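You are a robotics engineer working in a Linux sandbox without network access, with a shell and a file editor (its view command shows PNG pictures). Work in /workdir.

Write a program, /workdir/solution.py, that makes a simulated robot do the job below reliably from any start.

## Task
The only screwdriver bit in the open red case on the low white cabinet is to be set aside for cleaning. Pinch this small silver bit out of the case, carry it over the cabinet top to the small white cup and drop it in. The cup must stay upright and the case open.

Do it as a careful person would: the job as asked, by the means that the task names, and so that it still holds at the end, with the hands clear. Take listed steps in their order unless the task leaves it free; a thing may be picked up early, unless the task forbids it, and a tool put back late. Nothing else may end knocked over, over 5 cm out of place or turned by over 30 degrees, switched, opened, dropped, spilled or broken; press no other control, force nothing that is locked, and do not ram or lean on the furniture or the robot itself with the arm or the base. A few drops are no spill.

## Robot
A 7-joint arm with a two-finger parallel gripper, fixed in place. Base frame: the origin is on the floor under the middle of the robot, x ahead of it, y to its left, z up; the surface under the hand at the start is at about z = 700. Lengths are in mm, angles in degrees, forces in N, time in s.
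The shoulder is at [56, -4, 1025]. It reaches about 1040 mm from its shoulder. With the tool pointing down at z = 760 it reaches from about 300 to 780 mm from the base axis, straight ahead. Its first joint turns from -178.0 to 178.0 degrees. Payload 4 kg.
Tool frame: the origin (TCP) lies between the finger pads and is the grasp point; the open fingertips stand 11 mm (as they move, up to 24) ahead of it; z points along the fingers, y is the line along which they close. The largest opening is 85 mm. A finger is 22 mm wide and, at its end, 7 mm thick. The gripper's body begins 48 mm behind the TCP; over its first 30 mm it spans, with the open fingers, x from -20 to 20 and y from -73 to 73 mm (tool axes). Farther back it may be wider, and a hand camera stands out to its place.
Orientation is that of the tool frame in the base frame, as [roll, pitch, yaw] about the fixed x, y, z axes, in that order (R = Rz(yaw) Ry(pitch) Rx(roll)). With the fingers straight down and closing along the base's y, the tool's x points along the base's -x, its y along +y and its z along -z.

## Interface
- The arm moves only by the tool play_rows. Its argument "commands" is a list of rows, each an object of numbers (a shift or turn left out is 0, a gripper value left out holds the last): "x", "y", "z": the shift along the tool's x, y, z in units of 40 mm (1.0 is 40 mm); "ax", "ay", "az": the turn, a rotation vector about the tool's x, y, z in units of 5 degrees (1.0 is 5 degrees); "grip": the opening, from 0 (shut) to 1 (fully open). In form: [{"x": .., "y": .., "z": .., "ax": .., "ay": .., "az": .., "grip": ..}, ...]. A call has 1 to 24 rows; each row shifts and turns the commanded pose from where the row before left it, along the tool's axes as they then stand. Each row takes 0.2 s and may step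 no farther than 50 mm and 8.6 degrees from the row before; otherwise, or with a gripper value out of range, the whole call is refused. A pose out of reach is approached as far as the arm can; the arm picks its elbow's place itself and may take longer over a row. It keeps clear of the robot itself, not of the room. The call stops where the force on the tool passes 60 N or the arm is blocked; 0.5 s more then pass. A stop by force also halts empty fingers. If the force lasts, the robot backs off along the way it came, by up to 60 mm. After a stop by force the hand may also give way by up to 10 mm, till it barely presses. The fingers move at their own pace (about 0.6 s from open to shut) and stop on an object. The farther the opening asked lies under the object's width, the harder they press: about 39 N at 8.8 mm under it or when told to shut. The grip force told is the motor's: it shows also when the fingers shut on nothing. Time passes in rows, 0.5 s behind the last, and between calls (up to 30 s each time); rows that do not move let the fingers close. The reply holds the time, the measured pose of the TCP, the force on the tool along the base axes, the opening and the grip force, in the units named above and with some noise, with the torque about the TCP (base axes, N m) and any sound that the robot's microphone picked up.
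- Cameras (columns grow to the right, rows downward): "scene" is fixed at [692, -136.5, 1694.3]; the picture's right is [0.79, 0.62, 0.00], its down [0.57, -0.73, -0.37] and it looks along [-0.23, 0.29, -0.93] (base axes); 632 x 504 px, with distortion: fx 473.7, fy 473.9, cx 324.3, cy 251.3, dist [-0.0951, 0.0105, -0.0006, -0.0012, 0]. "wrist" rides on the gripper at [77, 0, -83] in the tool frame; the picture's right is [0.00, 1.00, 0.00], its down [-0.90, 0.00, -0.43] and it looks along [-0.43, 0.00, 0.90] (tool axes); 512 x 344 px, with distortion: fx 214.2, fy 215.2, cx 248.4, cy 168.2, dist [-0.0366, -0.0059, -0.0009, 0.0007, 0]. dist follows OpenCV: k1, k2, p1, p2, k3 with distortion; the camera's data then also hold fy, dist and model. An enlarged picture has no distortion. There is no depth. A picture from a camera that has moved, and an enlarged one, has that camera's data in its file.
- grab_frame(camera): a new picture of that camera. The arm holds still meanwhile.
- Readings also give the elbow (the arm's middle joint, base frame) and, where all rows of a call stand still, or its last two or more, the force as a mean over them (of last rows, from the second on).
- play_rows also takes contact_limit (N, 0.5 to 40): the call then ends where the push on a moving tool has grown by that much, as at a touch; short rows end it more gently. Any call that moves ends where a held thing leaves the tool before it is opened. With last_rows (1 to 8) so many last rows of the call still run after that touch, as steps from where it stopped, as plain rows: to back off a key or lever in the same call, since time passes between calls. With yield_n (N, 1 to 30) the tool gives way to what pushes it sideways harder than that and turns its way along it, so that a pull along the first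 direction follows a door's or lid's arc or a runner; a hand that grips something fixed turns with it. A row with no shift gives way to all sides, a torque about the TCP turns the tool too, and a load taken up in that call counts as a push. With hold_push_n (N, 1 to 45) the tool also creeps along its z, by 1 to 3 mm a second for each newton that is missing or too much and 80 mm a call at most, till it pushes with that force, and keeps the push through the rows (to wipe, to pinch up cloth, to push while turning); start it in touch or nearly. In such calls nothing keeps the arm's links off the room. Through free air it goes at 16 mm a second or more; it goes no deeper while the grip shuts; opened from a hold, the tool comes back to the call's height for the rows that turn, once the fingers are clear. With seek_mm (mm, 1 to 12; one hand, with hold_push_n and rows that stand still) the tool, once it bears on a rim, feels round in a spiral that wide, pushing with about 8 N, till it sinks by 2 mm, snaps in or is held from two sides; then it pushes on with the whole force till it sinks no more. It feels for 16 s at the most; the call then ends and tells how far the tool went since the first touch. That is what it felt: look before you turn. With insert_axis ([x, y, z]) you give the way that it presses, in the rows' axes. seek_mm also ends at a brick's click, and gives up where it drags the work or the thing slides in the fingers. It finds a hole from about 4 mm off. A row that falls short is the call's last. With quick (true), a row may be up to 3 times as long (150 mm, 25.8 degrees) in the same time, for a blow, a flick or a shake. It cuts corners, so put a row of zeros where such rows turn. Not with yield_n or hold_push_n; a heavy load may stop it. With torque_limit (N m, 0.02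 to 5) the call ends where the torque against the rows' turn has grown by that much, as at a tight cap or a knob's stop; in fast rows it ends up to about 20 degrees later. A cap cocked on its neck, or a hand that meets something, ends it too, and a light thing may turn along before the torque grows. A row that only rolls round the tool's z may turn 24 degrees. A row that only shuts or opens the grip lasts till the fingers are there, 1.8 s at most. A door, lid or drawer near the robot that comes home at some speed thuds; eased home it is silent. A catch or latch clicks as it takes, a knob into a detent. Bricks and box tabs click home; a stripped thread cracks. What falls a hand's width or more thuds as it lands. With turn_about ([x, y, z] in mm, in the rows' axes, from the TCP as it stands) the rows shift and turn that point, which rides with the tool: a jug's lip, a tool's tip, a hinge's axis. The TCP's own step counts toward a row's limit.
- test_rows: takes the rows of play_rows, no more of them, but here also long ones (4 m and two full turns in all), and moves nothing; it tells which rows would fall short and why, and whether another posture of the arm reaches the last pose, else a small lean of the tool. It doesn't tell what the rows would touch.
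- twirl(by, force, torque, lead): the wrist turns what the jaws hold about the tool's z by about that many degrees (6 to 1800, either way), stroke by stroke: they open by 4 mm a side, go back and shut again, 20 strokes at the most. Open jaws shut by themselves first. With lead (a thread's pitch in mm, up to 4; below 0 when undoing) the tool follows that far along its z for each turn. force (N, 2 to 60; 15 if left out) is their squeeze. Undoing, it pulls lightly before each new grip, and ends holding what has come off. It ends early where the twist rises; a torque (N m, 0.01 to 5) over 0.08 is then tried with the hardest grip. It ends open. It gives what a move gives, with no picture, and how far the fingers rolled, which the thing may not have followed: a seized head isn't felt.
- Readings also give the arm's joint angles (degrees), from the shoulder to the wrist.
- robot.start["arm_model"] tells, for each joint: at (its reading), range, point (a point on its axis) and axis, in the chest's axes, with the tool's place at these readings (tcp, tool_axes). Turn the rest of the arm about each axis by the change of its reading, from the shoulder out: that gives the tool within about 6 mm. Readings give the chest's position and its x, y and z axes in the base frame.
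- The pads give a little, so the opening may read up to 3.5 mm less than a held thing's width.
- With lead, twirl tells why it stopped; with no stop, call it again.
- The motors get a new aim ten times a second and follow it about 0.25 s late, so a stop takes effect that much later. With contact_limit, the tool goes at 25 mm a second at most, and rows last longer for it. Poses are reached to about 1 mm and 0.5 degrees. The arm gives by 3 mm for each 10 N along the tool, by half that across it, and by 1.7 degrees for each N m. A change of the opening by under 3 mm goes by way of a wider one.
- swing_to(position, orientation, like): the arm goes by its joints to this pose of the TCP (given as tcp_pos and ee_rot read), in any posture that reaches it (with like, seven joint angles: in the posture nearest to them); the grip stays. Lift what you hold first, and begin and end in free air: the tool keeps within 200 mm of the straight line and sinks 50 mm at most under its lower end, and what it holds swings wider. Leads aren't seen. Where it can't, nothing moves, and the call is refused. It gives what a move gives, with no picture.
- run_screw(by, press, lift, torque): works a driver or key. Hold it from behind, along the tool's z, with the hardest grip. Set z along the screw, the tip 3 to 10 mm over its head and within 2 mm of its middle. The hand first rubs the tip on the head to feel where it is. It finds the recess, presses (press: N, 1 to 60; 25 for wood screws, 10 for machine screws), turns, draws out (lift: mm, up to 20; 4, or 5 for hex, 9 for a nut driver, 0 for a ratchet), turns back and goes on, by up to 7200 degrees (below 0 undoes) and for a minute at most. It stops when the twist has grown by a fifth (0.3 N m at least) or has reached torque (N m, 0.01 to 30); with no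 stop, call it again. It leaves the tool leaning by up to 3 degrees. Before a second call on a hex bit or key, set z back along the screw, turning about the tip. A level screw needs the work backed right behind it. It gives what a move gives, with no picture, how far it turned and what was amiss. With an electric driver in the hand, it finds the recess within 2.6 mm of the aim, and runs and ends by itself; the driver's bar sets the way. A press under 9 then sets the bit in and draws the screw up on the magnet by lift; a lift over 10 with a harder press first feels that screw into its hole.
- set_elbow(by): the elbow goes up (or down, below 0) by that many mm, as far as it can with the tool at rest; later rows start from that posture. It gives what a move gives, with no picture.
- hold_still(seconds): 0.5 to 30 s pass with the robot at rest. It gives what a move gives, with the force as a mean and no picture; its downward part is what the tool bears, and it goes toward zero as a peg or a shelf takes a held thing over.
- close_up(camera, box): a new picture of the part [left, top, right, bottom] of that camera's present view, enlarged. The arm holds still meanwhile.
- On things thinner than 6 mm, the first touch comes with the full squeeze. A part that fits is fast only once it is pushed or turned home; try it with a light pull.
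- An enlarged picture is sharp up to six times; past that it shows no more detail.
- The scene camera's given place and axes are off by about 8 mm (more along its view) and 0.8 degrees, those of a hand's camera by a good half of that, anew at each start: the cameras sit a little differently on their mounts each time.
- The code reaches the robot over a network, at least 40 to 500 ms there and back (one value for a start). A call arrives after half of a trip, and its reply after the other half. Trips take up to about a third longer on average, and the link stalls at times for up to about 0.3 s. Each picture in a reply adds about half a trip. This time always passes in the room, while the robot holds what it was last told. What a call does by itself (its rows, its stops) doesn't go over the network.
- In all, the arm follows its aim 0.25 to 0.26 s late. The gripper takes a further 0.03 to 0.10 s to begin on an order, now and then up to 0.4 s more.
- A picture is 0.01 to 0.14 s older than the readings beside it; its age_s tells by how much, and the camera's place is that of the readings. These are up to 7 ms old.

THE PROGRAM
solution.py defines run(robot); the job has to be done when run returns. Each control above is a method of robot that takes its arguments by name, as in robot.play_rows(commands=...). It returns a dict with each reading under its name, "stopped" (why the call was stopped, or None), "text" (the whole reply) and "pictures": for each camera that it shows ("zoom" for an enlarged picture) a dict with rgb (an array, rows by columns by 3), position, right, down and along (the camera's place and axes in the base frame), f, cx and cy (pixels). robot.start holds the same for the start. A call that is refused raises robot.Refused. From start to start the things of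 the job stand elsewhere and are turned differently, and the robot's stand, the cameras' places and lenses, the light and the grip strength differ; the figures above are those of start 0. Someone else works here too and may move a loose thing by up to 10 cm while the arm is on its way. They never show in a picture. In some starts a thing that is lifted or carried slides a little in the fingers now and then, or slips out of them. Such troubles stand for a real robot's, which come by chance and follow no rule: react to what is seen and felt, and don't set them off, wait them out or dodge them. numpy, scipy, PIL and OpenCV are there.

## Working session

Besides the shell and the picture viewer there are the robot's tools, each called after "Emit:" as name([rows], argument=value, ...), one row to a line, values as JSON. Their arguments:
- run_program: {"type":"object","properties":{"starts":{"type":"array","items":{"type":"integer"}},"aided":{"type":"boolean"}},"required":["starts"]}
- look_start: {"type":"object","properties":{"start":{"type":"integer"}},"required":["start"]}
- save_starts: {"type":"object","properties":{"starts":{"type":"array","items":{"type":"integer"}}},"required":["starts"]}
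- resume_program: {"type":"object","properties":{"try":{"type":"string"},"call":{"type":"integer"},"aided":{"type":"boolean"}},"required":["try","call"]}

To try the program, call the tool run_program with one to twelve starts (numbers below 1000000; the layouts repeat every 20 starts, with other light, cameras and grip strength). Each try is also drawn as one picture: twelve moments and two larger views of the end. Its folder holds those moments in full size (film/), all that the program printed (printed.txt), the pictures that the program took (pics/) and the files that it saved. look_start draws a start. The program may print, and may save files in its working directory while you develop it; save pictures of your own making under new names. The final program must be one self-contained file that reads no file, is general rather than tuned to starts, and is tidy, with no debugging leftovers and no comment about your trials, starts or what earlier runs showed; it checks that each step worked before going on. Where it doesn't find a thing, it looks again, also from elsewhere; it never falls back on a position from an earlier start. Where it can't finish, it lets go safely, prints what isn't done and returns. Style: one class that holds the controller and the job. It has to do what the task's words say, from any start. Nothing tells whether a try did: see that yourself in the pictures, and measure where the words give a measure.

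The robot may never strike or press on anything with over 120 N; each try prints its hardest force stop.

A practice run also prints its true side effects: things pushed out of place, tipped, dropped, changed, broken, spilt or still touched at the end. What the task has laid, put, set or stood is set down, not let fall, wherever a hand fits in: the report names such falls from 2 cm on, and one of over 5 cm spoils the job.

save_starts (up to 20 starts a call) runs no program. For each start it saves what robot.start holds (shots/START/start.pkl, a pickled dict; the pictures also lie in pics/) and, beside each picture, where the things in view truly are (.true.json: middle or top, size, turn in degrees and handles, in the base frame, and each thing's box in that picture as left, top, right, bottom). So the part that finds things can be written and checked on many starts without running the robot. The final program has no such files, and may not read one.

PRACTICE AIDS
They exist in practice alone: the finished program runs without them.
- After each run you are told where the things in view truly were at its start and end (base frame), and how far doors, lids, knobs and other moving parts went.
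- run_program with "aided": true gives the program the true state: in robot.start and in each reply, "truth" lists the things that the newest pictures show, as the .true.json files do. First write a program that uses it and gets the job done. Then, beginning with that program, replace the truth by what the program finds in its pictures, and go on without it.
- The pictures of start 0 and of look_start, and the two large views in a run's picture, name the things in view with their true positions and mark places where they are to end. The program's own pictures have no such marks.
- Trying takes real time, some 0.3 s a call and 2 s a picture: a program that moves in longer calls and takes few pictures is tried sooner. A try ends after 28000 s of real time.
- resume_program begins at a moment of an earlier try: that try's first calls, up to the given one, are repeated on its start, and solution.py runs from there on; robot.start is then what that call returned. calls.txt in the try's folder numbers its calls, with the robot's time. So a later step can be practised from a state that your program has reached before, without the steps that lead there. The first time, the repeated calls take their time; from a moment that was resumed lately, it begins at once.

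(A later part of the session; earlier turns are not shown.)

View /workdir/v/scene_18.png

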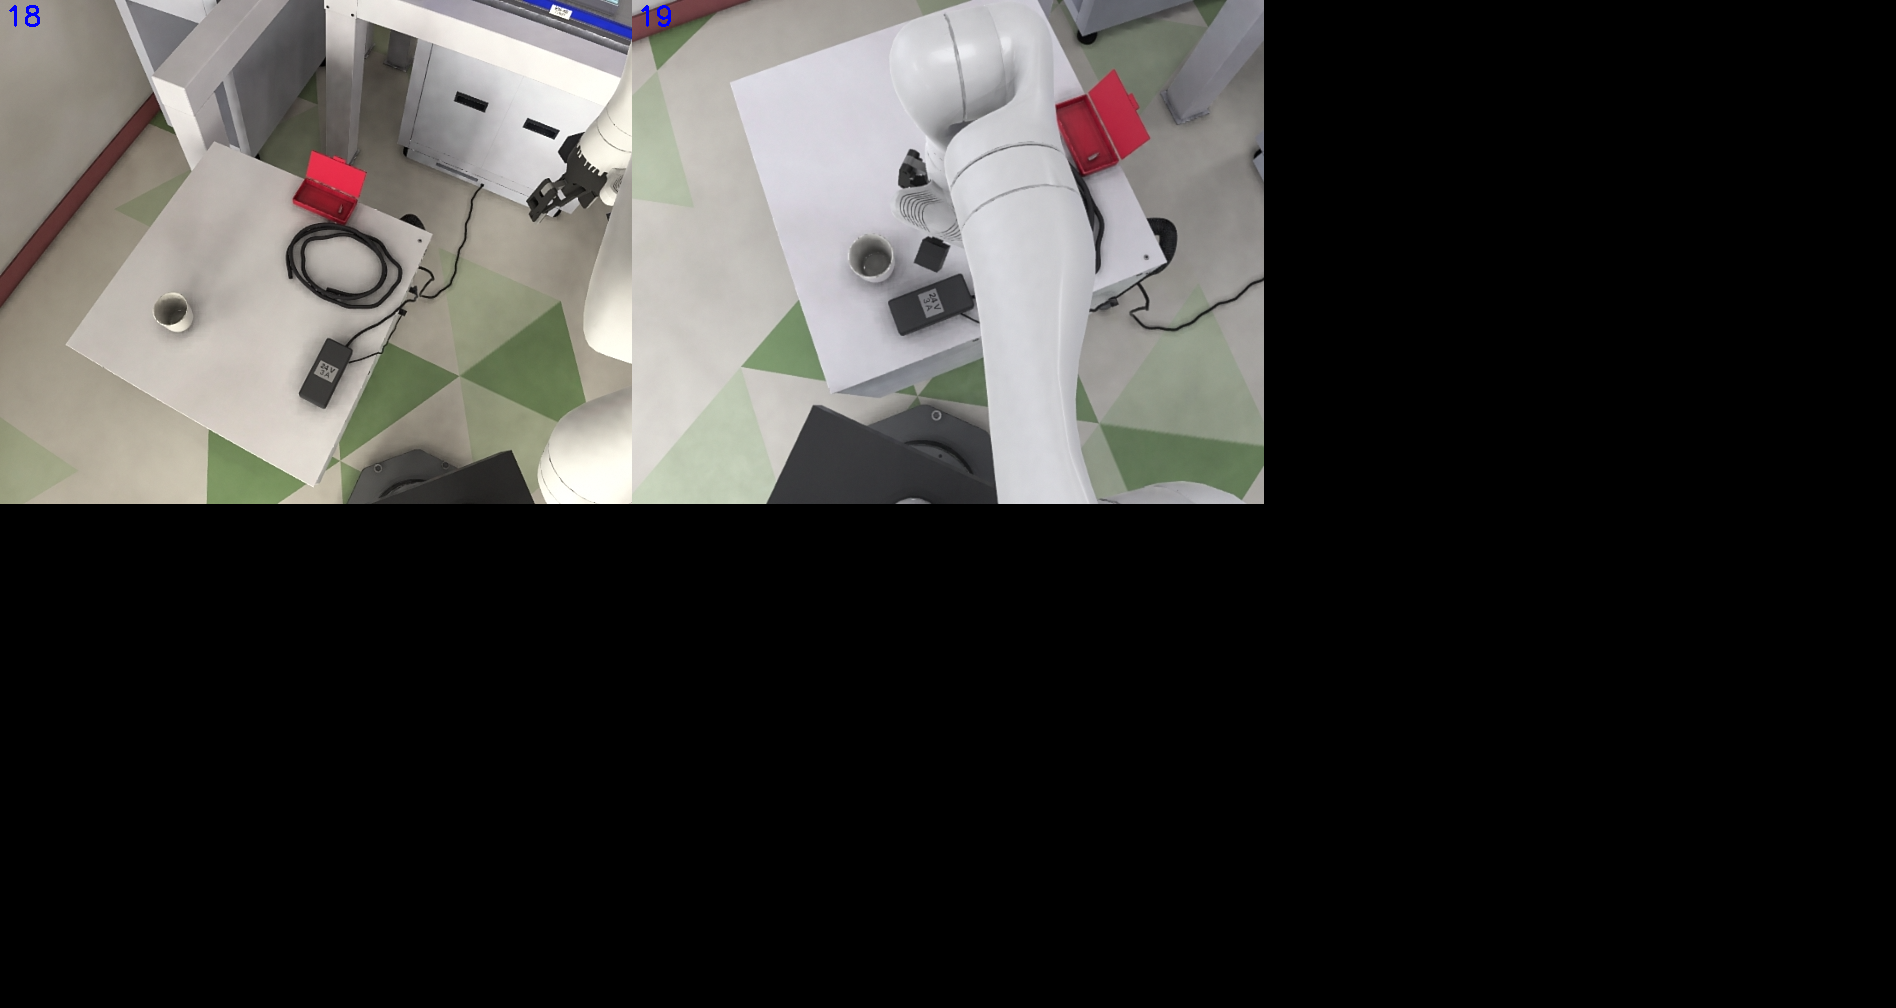

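View /workdir/v/wrist_9.png

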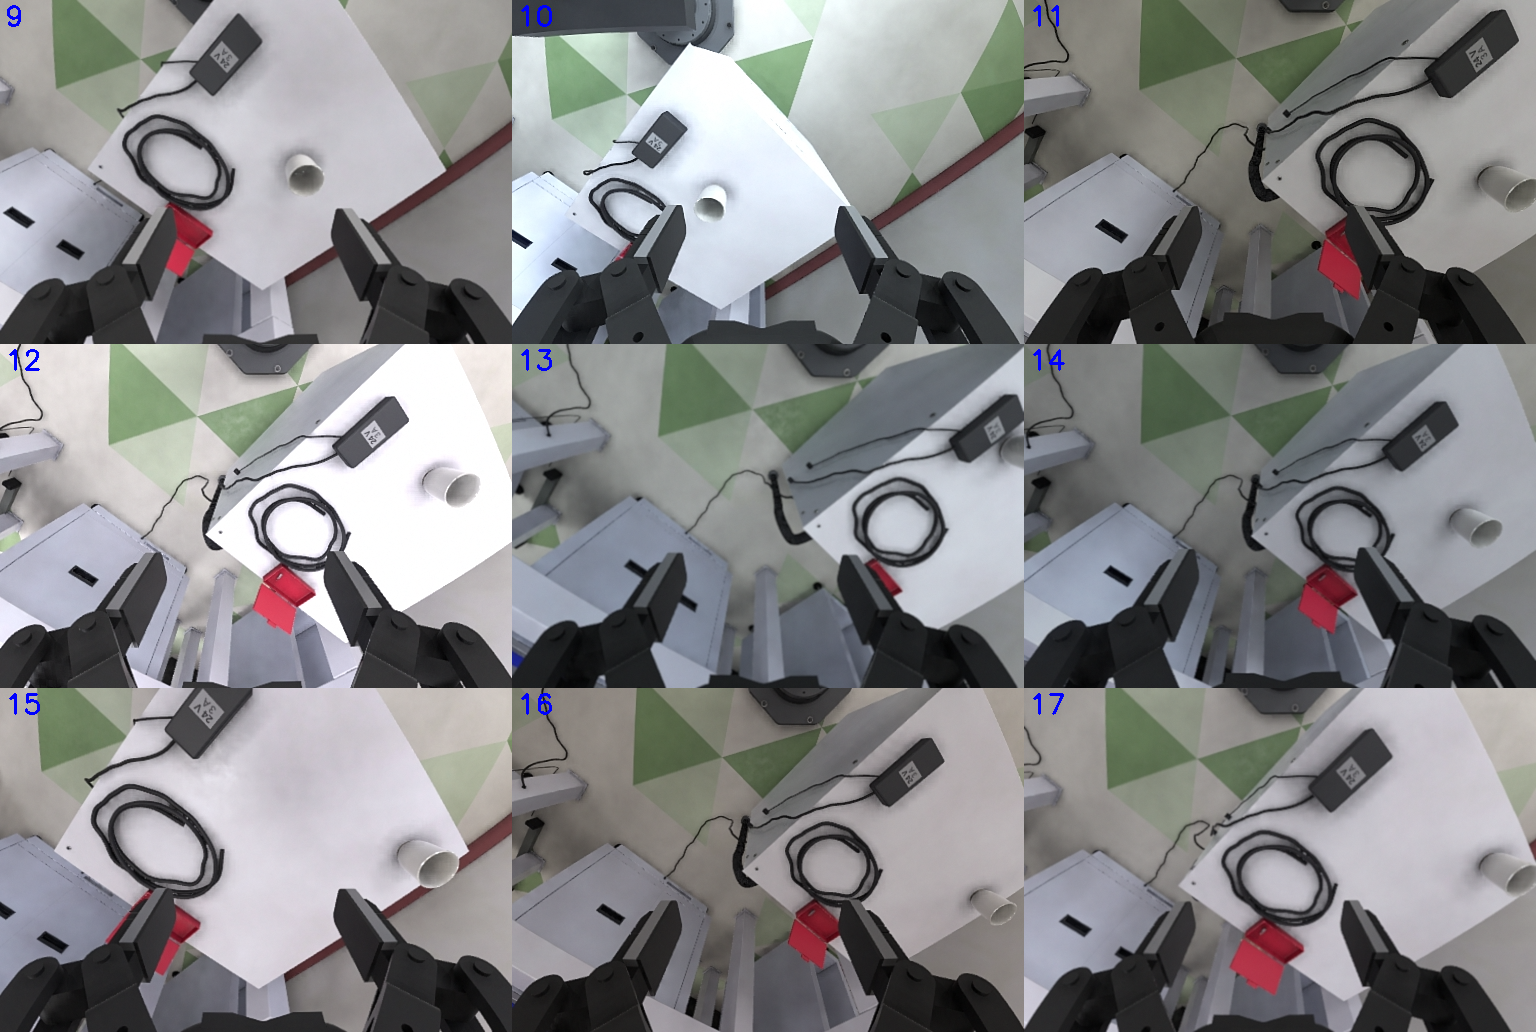

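```bash
cd /workdir; cat shots/11/pics/000_wrist.true.json; echo; python3 -c "
import json,pickle,numpy as np
from scipy.spatial.transform import Rotation as R
for i in range(20):
    s=pickle.load(open(f'shots/{i}/start.pkl','rb'))
    w=s['pictures']['wrist']; Rt=R.from_euler('xyz',s['ee_rot'],degrees=True).as_matrix()
    print(i,np.round(Rt.T@(w['position']-s['tcp_pos']),1),np.round(Rt.T@w['along'],3),np.round(Rt.T@w['right'],3),w['f'],w['cx'],w['cy'],w['model'],s['pictures']['scene']['f'],s['pictures']['scene']['model'],s['joint angles'])
"
```

```text
{"time_s": 0.0, "things": [{"name": "driver bit", "centre": [774.0, -1.0, 707.0], "size": [6.0, 25.0, 6.0], "yaw": -124.0, "tilt": 0, "foot_top_z": [704.0, 710.0]}, {"name": "small white cup", "centre": [638.0, 287.0, 739.0], "size": [72.0, 70.0, 78.0], "yaw": 42.0, "tilt": 0, "foot_top_z": [700.0, 778.0], "box": [452, 166, 517, 213]}, {"name": "coiled cable", "centre": [642.0, 41.0, 708.0], "corners": [[594.0, -77.0, 704.0], [747.0, 84.0, 713.0], [642.0, 161.0, 704.0], [525.0, 0.0, 704.0]], "top_z": 714.0, "box": [291, 118, 410, 227]}, {"name": "drive cable", "centre": [542.0, -81.0, 608.0], "corners": [[625.0, -178.0, 407.0], [456.0, 97.0, 713.0], [456.0, 97.0, 713.0], [625.0, -178.0, 407.0]], "top_z": 713.0, "box": [243, 77, 410, 134]}, {"name": "bit case lid", "centre": [843.0, -11.0, 752.0], "handles": [[857.0, -25.0, 786.0]], "moves": "turns", "axis": [0.71, 0.71, 0.0], "pivot": [829.0, 3.0, 721.0], "now": 120.0, "shut_open": [0.0, 120.0], "box": [293, 240, 338, 301]}, {"name": "power brick", "centre": [417.0, 152.0, 715.0], "size": [60.0, 130.0, 30.0], "yaw": -135.0, "tilt": 0, "foot_top_z": [700.0, 730.0], "box": [397, 1, 500, 101]}, {"name": "thin lead", "centre": [479.0, -20.0, 582.0], "corners": [[567.0, -121.0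, 426.0], [424.0, 102.0, 711.0], [424.0, 102.0, 711.0], [567.0, -121.0, 426.0]], "top_z": 711.0, "box": [262, 55, 417, 116]}, {"name": "bit case", "centre": [803.0, 29.0, 710.0], "size": [140.0, 70.0, 20.0], "yaw": -135.0, "tilt": 0, "foot_top_z": [700.0, 720.0], "box": [300, 216, 333, 263]}]}
0 [ 76.6   0.1 -82.5] [-0.433  0.001  0.902] [-0.001  1.    -0.002] 214.2 248.4 168.2 radial 473.7 radial [-47.5, 47.2, -97.8, 91.0, 46.8, 94.9, 131.4]
1 [ 76.7  -0.3 -82.3] [-0.429  0.     0.903] [0.001 1.    0.   ] 214.2 248.4 168.2 radial 454.2 radial [-41.6, 14.0, 3.2, 83.5, -0.9, 82.4, -135.2]
2 [ 77.4   0.1 -82.5] [-0.432 -0.     0.902] [0. 1. 0.] 214.2 248.4 168.2 radial 502.1 radial [-17.9, 27.2, 28.4, 76.2, -12.8, 79.7, -134.0]
3 [ 76.6   0.4 -82.4] [-0.43   0.001  0.903] [-0.001  1.    -0.001] 214.2 248.4 168.2 radial 498.4 radial [37.6, 15.8, -7.5, 88.3, 2.1, 76.1, 134.7]
4 [ 76.8  -0.  -82.7] [-0.431 -0.     0.902] [0.001 1.    0.   ] 214.2 248.4 168.2 radial 449.0 radial [22.2, 20.9, -16.5, 74.8, 5.9, 85.0, 141.8]
5 [ 76.1  -0.1 -79.9] [-0.431 -0.001  0.902] [0.    1.    0.001] 214.2 248.4 168.2 radial 466.1 radial [54.0, 17.8, -2.4, 92.1, 0.8, 70.1, 123.4]
6 [ 76.5  -0.1 -81.9] [-0.429  0.001  0.903] [ 0.001  1.    -0.   ] 214.2 248.4 168.2 radial 504.1 radial [54.8, 32.9, 98.6, 87.8, -32.7, 96.4, -138.7]
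7 [ 77.3   0.2 -82.1] [-0.43  -0.     0.903] [0. 1. 0.] 214.2 248.4 168.2 radial 545.0 radial [59.0, 11.5, -1.5, 92.4, 0.3, 76.1, 119.4]
8 [ 76.8   0.4 -82.3] [-0.432 -0.001  0.902] [-0.     1.     0.001] 214.2 248.4 168.2 radial 625.2 radial [-14.9, 26.6, 30.9, 71.9, -13.3, 85.0, -135.7]
9 [ 77.1   0.2 -82.4] [-0.43   0.001  0.903] [ 0.001  1.    -0.001] 214.2 248.4 168.2 radial 619.8 radial [-8.7, 24.4, -46.4, 80.4, 17.6, 82.5, 142.7]
10 [ 77.3   0.  -82.8] [-0.431  0.002  0.902] [ 0.001  1.    -0.001] 214.2 248.4 168.2 radial 450.2 radial [60.0, 14.9, 7.5, 80.2, -1.9, 85.0, 127.4]
11 [ 76.3   0.4 -82.4] [-0.432 -0.     0.902] [0.001 1.    0.001] 214.2 248.4 168.2 radial 625.2 radial [5.9, 29.9, 41.1, 83.1, -19.9, 74.4, -143.2]
12 [ 77.2   0.6 -82.2] [-0.431 -0.002  0.902] [-0.     1.     0.002] 214.2 248.4 168.2 radial 468.5 radial [4.9, 12.8, 21.9, 89.0, -4.8, 79.1, -162.6]
13 [ 76.7   0.1 -82.2] [-0.431  0.     0.902] [0.002 1.    0.   ] 214.2 248.4 168.2 radial 625.2 radial [-29.6, 26.2, 17.5, 71.9, -7.7, 83.0, -133.6]
14 [ 76.8   0.5 -82.4] [-0.429  0.     0.903] [0. 1. 0.] 214.2 248.4 168.2 radial 524.7 radial [4.5, 14.1, 31.4, 89.0, -7.4, 78.9, -152.3]
15 [ 77.5  -0.2 -82.1] [-0.43  -0.     0.903] [0.001 1.    0.   ] 214.2 248.4 168.2 radial 625.2 radial [-1.3, 31.1, -38.1, 79.2, 19.2, 76.1, 142.7]
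16 [ 76.7  -0.  -82.3] [-0.431 -0.001  0.902] [0.001 1.    0.002] 214.2 248.4 168.2 radial 475.9 radial [-0.5, 13.5, 33.3, 85.5, -7.4, 83.2, -146.2]
17 [ 76.3  -0.3 -82. ] [-0.431 -0.003  0.903] [-0.002  1.     0.002] 214.2 248.4 168.2 radial 500.2 radial [44.5, 37.9, 87.9, 95.2, -38.1, 84.6, -132.9]
18 [ 76.6  -0.4 -82.9] [-0.429 -0.     0.903] [0.001 1.    0.001] 214.2 248.4 168.2 radial 488.7 radial [-12.2, 26.9, 33.1, 73.5, -14.4, 83.6, -136.0]
19 [ 76.4  -0.3 -82.2] [-0.43  -0.     0.903] [0.001 1.    0.001] 214.2 248.4 168.2 radial 606.7 radial [-30.1, 25.3, -63.9, 91.2, 23.1, 78.1, 143.5]
```

```bash
cd /workdir; cat > solution.py <<'E'
import numpy as np, pickle, cv2
from scipy.spatial.transform import Rotation as Rot

def frame(yaw, lean=0.0):
    return (Rot.from_euler('z', yaw, degrees=True)*Rot.from_euler('y', lean, degrees=True)*Rot.from_euler('x',180,degrees=True)).as_matrix()

class C:
    def __init__(s, r):
        s.r=r; s.last=r.start; s.log=[]
    def pose(s):
        return np.array(s.last['tcp_pos'],float), Rot.from_euler('xyz', s.last['ee_rot'], degrees=True).as_matrix()
    def rows(s,p,R,grip=None,step=40):
        p0,R0=s.pose()
        rv=Rot.from_matrix(R0.T@R).as_rotvec()
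        n=int(max(1,np.ceil(np.linalg.norm(p-p0)/step),np.ceil(np.degrees(np.linalg.norm(rv))/7)))
        out=[]
        for i in range(n):
            Ri=R0@Rot.from_rotvec(rv*i/n).as_matrix()
            d=Ri.T@(p-p0)/n/40; a=np.degrees(rv)/n/5
            row=dict(x=d[0],y=d[1],z=d[2],ax=a[0],ay=a[1],az=a[2])
            if grip is not None: row['grip']=grip/85
            out.append({k:float(v) for k,v in row.items()})
        return out
    def move(s,p,R,grip=None,step=40,**kw):
        p=np.array(p,float)
        rows=s.rows(p,R,grip,step)
        for i in range(0,len(rows),24):
            s.last=s.r.play_rows(commands=rows[i:i+24],**kw)
        q,Q=s.pose()
        print('move',p.round(1),'err',(q-p).round(1),np.degrees(Rot.from_matrix(Q.T@R).as_rotvec()).round(2),s.last['stopped'],list(s.last['pictures']),s.last['grip_width'],s.last['force'],s.last['joint angles'],s.last['clock'])
    def snap(s,name,cam='wrist',box=None):
        o=s.r.grab_frame(camera=cam) if box is None else s.r.close_up(camera=cam,box=box)
        s.log.append((name,o, s.last['tcp_pos'], s.last['ee_rot'], s.last['grip_width']))
        return o

def run(robot):
    c=C(robot)
    T={t['name']:t for t in robot.start['truth']}
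    bit=np.array(T['driver bit']['centre']); cup=np.array(T['small white cup']['centre'])
    o=c.snap('first'); print(o['text']); print(o.keys())
    b=T['driver bit'].get('box')
    print(b)
    R=frame(146,10)
    print(R)
    o=robot.test_rows(commands=c.rows(bit+[0,0,20],frame(146,0),step=60)); print(o)
    c.move(cup+[0,0,170],frame(180,0)); print(c.last['text'])
    c.snap('cup170'); o=c.snap('cup170z',box=[128,60,384,260]); print(o['text'], {k:(v if k!='rgb' else v.shape) for k,v in o['pictures']['zoom'].items()})
    c.move(bit-R[:,2]*150,R)
    c.snap('b150')
    for g in [85,60,40,20,10,0]:
        c.last=robot.play_rows(commands=[{'grip':g/85}]); print(g,c.last['grip_width'],c.last['grasp_force'])
        c.snap(f'g{g}')
    c.snap('g0z',box=[188,160,308,280])
    c.move(bit-R[:,2]*70,R,grip=20)
    c.snap('b70'); c.snap('b70z',box=[168,120,328,280])
    c.snap('sc','scene')
    c.move(bit-R[:,2]*45,R,grip=20)
    c.snap('b45'); c.snap('b45z',box=[168,120,328,280])
    c.move(bit-R[:,2]*10,R,step=4,contact_limit=3); print(c.last['text'])
    c.snap('touch'); c.snap('touchz',box=[168,120,328,280])
    p,Q=c.pose()
    c.move(p+[0,0,1],R)
    c.last=robot.play_rows(commands=[{'grip':0}]); print(c.last['text'])
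    c.snap('shutz',box=[168,120,328,280])
    c.move(p+[0,0,120],R); print(c.last['text'])
    c.snap('lift');c.snap('liftz',box=[168,120,328,280])
    R2=frame(180,0)
    c.move(cup+[0,0,90],R2); print(c.last['text'])
    c.snap('cup90')
    c.move(cup+[0,0,65],R2)
    c.snap('cup65')
    c.move(cup+[0,0,-10],R2,step=4,contact_limit=2); print(c.last['text'])
    c.snap('incup'); c.snap('sc2','scene')
    p,Q=c.pose()
    c.move(p+[0,0,10],R2)
    c.last=robot.play_rows(commands=[{'grip':12/85}]); print(c.last['text'])
    c.move(cup+[0,0,110],R2); print(c.last['text'])
    c.snap('after')
    c.move(cup+[70,0,110],frame(180,-0),grip=85)
    c.snap('after2')
    pickle.dump(c.log,open('log.pkl','wb'))
E
```

```text
(no output)
```

Emit:
run_program(starts=[0], aided=true)

```text
start 0: the program ran to its end; ended at 36 s after 49 calls; force stops 0; side effects: none; picture: runs/002_start0/film.png
truly, at the start (base frame, mm): driver bit middle [809.0, -37.0, 707.0], turned -124.0 degrees; small white cup middle [410.0, 266.0, 739.0], turned 106.0 degrees; power brick middle [453.0, 117.0, 715.0], turned -135.0 degrees; coiled cable middle [677.0, 6.0, 708.0]
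truly, at the end (base frame, mm): driver bit middle [414.0, 267.0, 711.0], turned -88.0 degrees; small white cup middle [410.0, 266.0, 739.0], turned 106.0 degrees; power brick middle [453.0, 117.0, 715.0], turned -135.0 degrees; coiled cable middle [677.0, 6.0, 708.0]; thin lead middle [514.0, -56.0, 582.0]
truly, parts that move: bit case lid turns from 0 (shut) to 120 (open) degrees: 120 at the start, 120 to 120 on the way, 120 at the end
4
joint angles: [-3.0, 57.9, -71.9, 103.2, 60.0, 67.6, 91.2]
elbow: [409.4, -25.3, 1256.2]
joints allow a turn about the tool's z of: [360.0, -90.0]
chest position: [0.2, -0.0, 1025.1]
chest axes: [[1.0, 0.0001, 0.0], [-0.0001, 1.0, 0.0], [0.0, 0.0, 1.0]]
move [410. 266. 804.] err [-0.3  0.1  1.8] [-0.2 -0.1  0.1] None [] 5.9 [0.2, 0.2, 0.4] [-1.6, 59.5, -69.2, 104.6, 62.7, 65.1, 89.0] 28.1
move [410. 266. 729.] err [ 0.1  1.  28.9] [-0.1 -0.1  0.1] stopped in row 14: the force on the tool changed by as much as was asked; the commanded pose now lies on the row's line, as far along as the tool got [] 5.9 [0.8, -0.4, -0.2] [0.1, 63.9, -64.9, 106.0, 68.4, 61.0, 85.6] 31.7
clock: 31.7
tcp_pos: [410.1, 267.0, 757.9]
ee_rot: [-179.9, -0.1, -179.9]
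force: [0.8, -0.4, -0.2]
moment: [0.02, -0.02, -0.02]
grip_width: 5.9
grasp_force: 36.6
joint angles: [0.1, 63.9, -64.9, 106.0, 68.4, 61.0, 85.6]
elbow: [433.7, -6.7, 1217.1]
joints allow a turn about the tool's z of: [360.0, -90.0]
chest position: [0.2, -0.0, 1025.1]
chest axes: [[1.0, 0.0, 0.0], [0.0, 1.0, 0.0], [0.0, 0.0, 1.0]]
stopped in row 14: the force on the tool changed by as much as was asked; the commanded pose now lies on the row's line, as far along as the tool got
move [410.1 267.  767.9] err [-0.3 -0.5 -0.8] [-0.2 -0.1 -0.4] None [] 5.9 [0.3, -0.4, -0.8] [-0.2, 62.9, -65.6, 105.9, 67.2, 61.6, 85.8] 32.7
clock: 33.7
tcp_pos: [409.9, 266.6, 767.2]
ee_rot: [179.9, 0.3, 179.6]
force: [-0.2, -0.6, -0.3]
mean force: [0.0, 0.09, 0.19]
moment: [-0.02, -0.04, -0.02]
grip_width: 11.9
grasp_force: 0.0
joint angles: [-0.3, 62.7, -65.5, 106.4, 67.7, 61.1, 85.3]
elbow: [431.7, -8.3, 1224.2]
joints allow a turn about the tool's z of: [360.0, -90.0]
chest position: [0.2, -0.0, 1025.1]
chest axes: [[1.0, 0.0, 0.0], [0.0, 1.0, 0.0], [0.0, 0.0, 1.0]]
move [410. 266. 849.] err [0.  0.3 0.6] [-0.1 -0.1  0.1] None [] 11.9 [0.4, 0.6, -0.2] [-3.2, 56.0, -73.3, 102.4, 58.0, 69.5, 92.0] 35.0
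clock: 35.0
tcp_pos: [410.0, 266.3, 849.6]
ee_rot: [-179.9, -0.1, -179.9]
force: [0.4, 0.6, -0.2]
moment: [0.03, 0.04, -0.01]
grip_width: 11.9
grasp_force: 0.3
joint angles: [-3.2, 56.0, -73.3, 102.4, 58.0, 69.5, 92.0]
elbow: [404.1, -30.0, 1262.4]
joints allow a turn about the tool's z of: [360.0, -90.0]
chest position: [0.2, -0.0, 1025.1]
chest axes: [[1.0, 0.0, 0.0], [0.0, 1.0, 0.0], [0.0, 0.0, 1.0]]
move [480. 266. 849.] err [-0.1 -0.3 -1.3] [-0.2 -0.1  0.1] None [] 85.2 [-0.4, -0.4, 0.1] [-3.2, 59.7, -70.9, 90.7, 58.3, 73.5, 102.6] 36.2
```

```bash
cd /workdir; ls runs/002_start0 runs/002_start0/*/; head -c 6000 runs/002_start0/printed.txt
```

```text
runs/002_start0:
calls.txt
film
film.png
log.pkl
pics
printed.txt
solution.py

runs/002_start0/film/:
00_0s.png
01_7s.png
02_7s.png
03_13s.png
04_15s.png
05_21s.png
06_21s.png
07_26s.png
08_32s.png
09_32s.png
10_32s.png
11_36s.png

runs/002_start0/pics/:
000_scene.json
000_scene.png
000_wrist.json
000_wrist.png
001_wrist.json
001_wrist.png
004_wrist.json
004_wrist.png
005_zoom.json
005_zoom.png
008_wrist.json
008_wrist.png
010_wrist.json
010_wrist.png
012_wrist.json
012_wrist.png
014_wrist.json
014_wrist.png
016_wrist.json
016_wrist.png
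019_wrist.json
019_wrist.png
021_wrist.json
021_wrist.png
022_zoom.json
022_zoom.png
024_wrist.json
024_wrist.png
025_zoom.json
025_zoom.png
026_scene.json
026_scene.png
028_wrist.json
028_wrist.png
029_zoom.json
029_zoom.png
031_wrist.json
031_wrist.png
032_zoom.json
032_zoom.png
036_zoom.json
036_zoom.png
038_wrist.json
038_wrist.png
039_zoom.json
039_zoom.png
042_wrist.json
042_wrist.png
044_wrist.json
044_wrist.png
047_wrist.json
047_wrist.png
048_scene.json
048_scene.png
052_wrist.json
052_wrist.png
054_wrist.json
054_wrist.png
taken
dict_keys(['stopped', 'text', 'taken', 'truth', 'pictures'])
None
[[-8.16442629e-01  5.59192903e-01  1.43960864e-01]
 [ 5.50697507e-01  8.29037573e-01 -9.71028287e-02]
 [-1.73648178e-01  1.31838984e-16 -9.84807753e-01]]
{'stopped': None, 'text': 'would fall short: row 8 (row 8: joint 4 at its end (1 is at the shoulder); short by 17.0 mm and 1.0 degrees; no clear posture reaches the last pose from here; it does with the tool turned by [3.0, -15.0, 0.0] degrees about the base axes)', 'would fall short': 'row 8 (row 8: joint 4 at its end (1 is at the shoulder); short by 17.0 mm and 1.0 degrees; no clear posture reaches the last pose from here; it does with the tool turned by [3.0, -15.0, 0.0] degrees about the base axes)', 'truth': [{'name': 'driver bit', 'centre': [809.0, -37.0, 707.0], 'size': [6.0, 25.0, 6.0], 'yaw': -124.0, 'tilt': 0, 'foot_top_z': [704.0, 710.0]}, {'name': 'small white cup', 'centre': [410.0, 266.0, 739.0], 'size': [72.0, 70.0, 78.0], 'yaw': 106.0, 'tilt': 0, 'foot_top_z': [700.0, 778.0]}, {'name': 'power brick', 'centre': [453.0, 117.0, 715.0], 'size': [60.0, 130.0, 30.0], 'yaw': -135.0, 'tilt': 0, 'foot_top_z': [700.0, 730.0]}, {'name': 'coiled cable', 'centre': [677.0, 6.0, 708.0], 'corners': [[629.0, -113.0, 704.0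], [782.0, 49.0, 713.0], [678.0, 126.0, 704.0], [560.0, -35.0, 704.0]], 'top_z': 714.0}], 'pictures': {}}
move [410. 266. 909.] err [ 0.8 -1.2  1. ] [-0.   0.1 -0. ] None [] 85.1 [-0.5, -0.4, -0.4] [-5.2, 51.1, -77.9, 98.3, 51.9, 75.4, 96.2] 3.1
clock: 3.1
tcp_pos: [410.8, 264.8, 910.0]
ee_rot: [-180.0, 0.1, 180.0]
force: [-0.5, -0.4, -0.4]
moment: [0.0, 0.0, 0.01]
grip_width: 85.1
grasp_force: 0.0
joint angles: [-5.2, 51.1, -77.9, 98.3, 51.9, 75.4, 96.2]
elbow: [379.7, -40.1, 1294.3]
joints allow a turn about the tool's z of: [360.0, -90.0]
chest position: [0.2, -0.0, 1025.1]
chest axes: [[1.0, 0.0, 0.0], [0.0, 1.0, 0.0], [0.0, 0.0, 1.0]]
1.69 times; it has an f, cx and cy of its own {'position': array([334. , 265.1, 992.1]), 'right': array([0.0013, 1.    , 0.0023]), 'down': array([ 0.9014, -0.0022,  0.4328]), 'along': array([ 0.4328,  0.0015, -0.9014]), 'f': 362.5, 'cx': 242.6, 'cy': 186.8, 'age_s': 0.018, 'rgb': (346, 512, 3)}
move [787.4 -22.4 854.7] err [-1.5  0.  -0.2] [ 0.07  0.   -0.2 ] None [] 85.1 [-0.4, -0.3, 0.6] [-13.3, 71.8, -61.9, 37.5, 64.9, 82.5, 126.0] 7.4
85 85.1 0.1
60 60.0 0.1
40 40.1 0.0
20 20.1 0.0
10 9.8 0.1
0 0.1 29.5
move [798.9 -30.2 775.9] err [ 0.7  1.  -0.7] [ 0.07  0.   -0.2 ] None [] 20.1 [0.1, -0.6, 0.5] [-12.7, 78.1, -58.8, 36.2, 65.7, 76.2, 126.4] 15.1
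move [802.5 -32.6 751.3] err [-0.7  1.4 -1.1] [-0.33 -0.2   0.39] None [] 20.1 [0.5, 0.3, 0.3] [-12.2, 80.3, -57.8, 34.8, 65.8, 74.9, 127.6] 16.4
move [807.6 -36.  716.8] err [-0.9  1.  12.8] [ 0.25 -0.    0.3 ] stopped in row 8: the force on the tool changed by as much as was asked; the commanded pose now lies on the row's line, as far along as the tool got [] 20.1 [0.2, 0.7, -0.8] [-12.4, 82.7, -59.4, 33.7, 68.0, 73.5, 127.9] 18.9
clock: 18.9
tcp_pos: [806.7, -35.0, 729.6]
ee_rot: [179.8, 10.0, 146.3]
force: [0.2, 0.7, -0.8]
moment: [0.02, -0.01, 0.01]
grip_width: 20.1
grasp_force: 0.0
joint angles: [-12.4, 82.7, -59.4, 33.7, 68.0, 73.5, 127.9]
elbow: [465.6, -96.3, 1083.1]
joints allow a turn about the tool's z of: [310.0, -50.0]
chest position: [0.2, -0.0, 1025.1]
chest axes: [[1.0, 0.0, 0.0], [0.0, 1.0, 0.0], [0.0, 0.0, 1.0]]
stopped in row 8: the force on the tool changed by as much as was asked; the commanded pose now lies on the row's line, as far along as the tool got
move [806.7 -35.  730.6] err [ 0.1 -0.3  0. ] [ 0.17  0.   -0.2 ] None [] 20.1 [-0.1, 0.3, -0.3] [-12.4, 82.6, -59.3, 33.7, 67.9, 73.6, 127.4] 19.8
clock: 20.8
tcp_pos: [806.8, -35.0, 731.6]
ee_rot: [179.8, 10.0, 145.8]
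force: [-0.3, -0.5, 0.5]
mean force: [-0.26, -0.01, 0.24]
moment: [-0.01, -0.02, 0.01]
grip_width: 5.9
grasp_force: 37.4
joint angles: [-12.4, 82.5, -59.3, 33.7, 67.9, 73.6, 127.4]
elbow: [466.6, -98.1, 1084.7]
joints allow a turn about the tool's z of: [310.0, -50.0]
chest position: [0.2, -0.0, 1025.1]
chest axes: [[1.0, 0.0, 0.0], [0.0, 1.0, 0.0], [0.0, 0.0, 1.0]]
move [806.7 -35.  849.6] err [-0.2 -2.2 -1.4] [-0.12  0.3  -0.1 ] None [] 5.9 [0.8, -0.2, 0.0] [-10.3, 74.3, -59.1, 27.5, 63.4, 83.7, 132.4] 22.9
clock: 22.9
tcp_pos: [806.5, -37.2, 848.2]
ee_rot: [-179.9, 10.3, 145.9]
force: [0.8, -0.2, 0.0]
moment: [0.03, 0.06, 0.0]
grip_width: 5.9
grasp_force: 37.2
joint angles: [-10.3, 74.3, -59.1, 27.5, 63.4, 83.7, 132.4]
elbow: [455.2, -80.2, 1145.1]
joints allow a turn about the tool's z of: [310.0, -40.0]
chest position: [0.2, -0.0, 1025.1]
chest axes: [[1.0, 0.0, 0.0], [0.0, 1.0, 0.0], [0.0, 0.0, 1.0]]
move [410. 266. 829.] err [1.  0.2 1.4] [ 0.2 -0.4  0.1] None [] 5.9 [-1.1, -0.4, 0.0] [-3.0, 57.9, -71.9, 103.2, 60.0, 67.6, 91.2] 26.5
clock: 26.5
tcp_pos: [411.0, 266.2, 830.4]
ee_rot: [179.8, -0.4, -179.9]
force: [-1.1, -0.4, 0.0]
moment: [0.0, 0.04, 0.0]
grip_width: 5.9
grasp_force: 37.4
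joint angles: [-3.0, 57.9, -71.9, 103.2, 60.0, 67.6, 91.2]
elbow: [409.4, -25.3, 1256.2]
joints allow a turn about the tool's z of: [360.0, -90.0]
chest position: [0.2, -0.0, 1025.1]
chest axes: [[1.0, 0.0001, 0.0], [-0.0001, 1.0, 0.0], [0.0, 0.0, 1.0]]
move [410. 266. 804.] err [-0.3  0.1  1.8] [-0.2 -0.1  0.1] None [] 5.9 [0.2, 0.2, 0.4] [-1.6, 59.5, -69.2, 104.6, 62.7, 65.1, 89.0] 28.1
move [410. 266. 729.] err [ 0.1  1.  28.9] [-0.1 -0.1  0.1] stopped in row 14: the force on the tool changed by as much as was asked; the commanded pose now lies on the row's line, as far along as the tool got [] 5.9 [0.8, -0.4, -0.2] [0.1, 63.9, -64.9, 106.0, 68.4, 61.0, 85.6] 31.7
clock: 31.7
tcp_pos: [410.1, 267.0, 757.9]
ee_rot: [-179.9, -0.1, -179.9]
force: [0.8, -0.4, -0.2]
moment: [0.02, -0.02, -0.02]
grip_width: 5.9
grasp_force: 36.6
joint angles: [0.1, 63.9, -64.9, 106.0, 68.4, 61.0, 85.6]
elbow: [433.7, -6.7, 1217.1]
joints allow a turn about the tool's z of: [360.0, -90.0]
chest position: [0.2,
```

View /workdir/runs/002_start0/film.png

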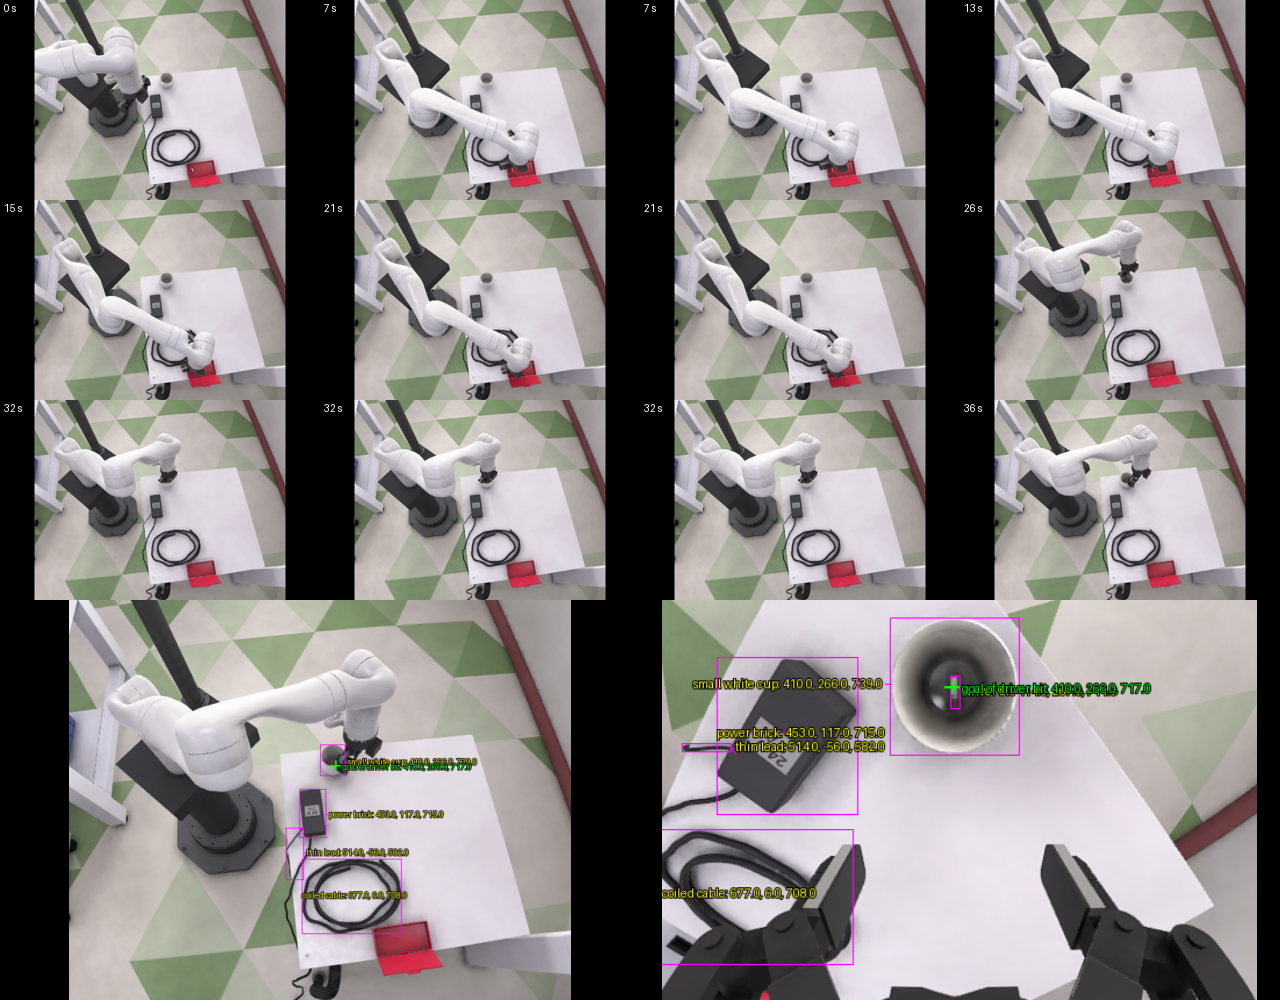

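```bash
cd /workdir; cat > ml.py <<'E'
import pickle, numpy as np, cv2, sys
def mont(ims, cols=3, size=(512,346)):
    out=[]
    for n,im in ims:
        c=np.zeros((size[1],size[0],3),np.uint8)
        s=min(size[0]/im.shape[1],size[1]/im.shape[0])
        if abs(s-1)>0.01: im=cv2.resize(im,None,fx=s,fy=s,interpolation=cv2.INTER_CUBIC if s>1 else cv2.INTER_AREA)
        im=im[:size[1],:size[0]]
        if im.ndim==2: im=np.dstack([im]*3)
        c[:im.shape[0],:im.shape[1]]=im[:,:,::-1]
        cv2.putText(c,str(n),(3,16),0,0.55,(255,0,0),2)
        out.append(c)
    while len(out)%cols: out.append(np.zeros_like(out[0]))
    return np.vstack([np.hstack(out[k:k+cols]) for k in range(0,len(out),cols)])
if __name__=='__main__':
    L=pickle.load(open(sys.argv[1],'rb'))
    names=sys.argv[3:]
    ims=[(l[0],list(l[1]['pictures'].values())[0]['rgb']) for l in L if not names or l[0] in names]
    cv2.imwrite(sys.argv[2],mont(ims))
E
python3 ml.py runs/002_start0/log.pkl v/a.png cup170 cup170z g85 g40 g20 g0 g0z b70 b70z
python3 ml.py runs/002_start0/log.pkl v/b.png b45z touchz shutz lift liftz cup90 cup65 incup after
```

```text
(no output)
```

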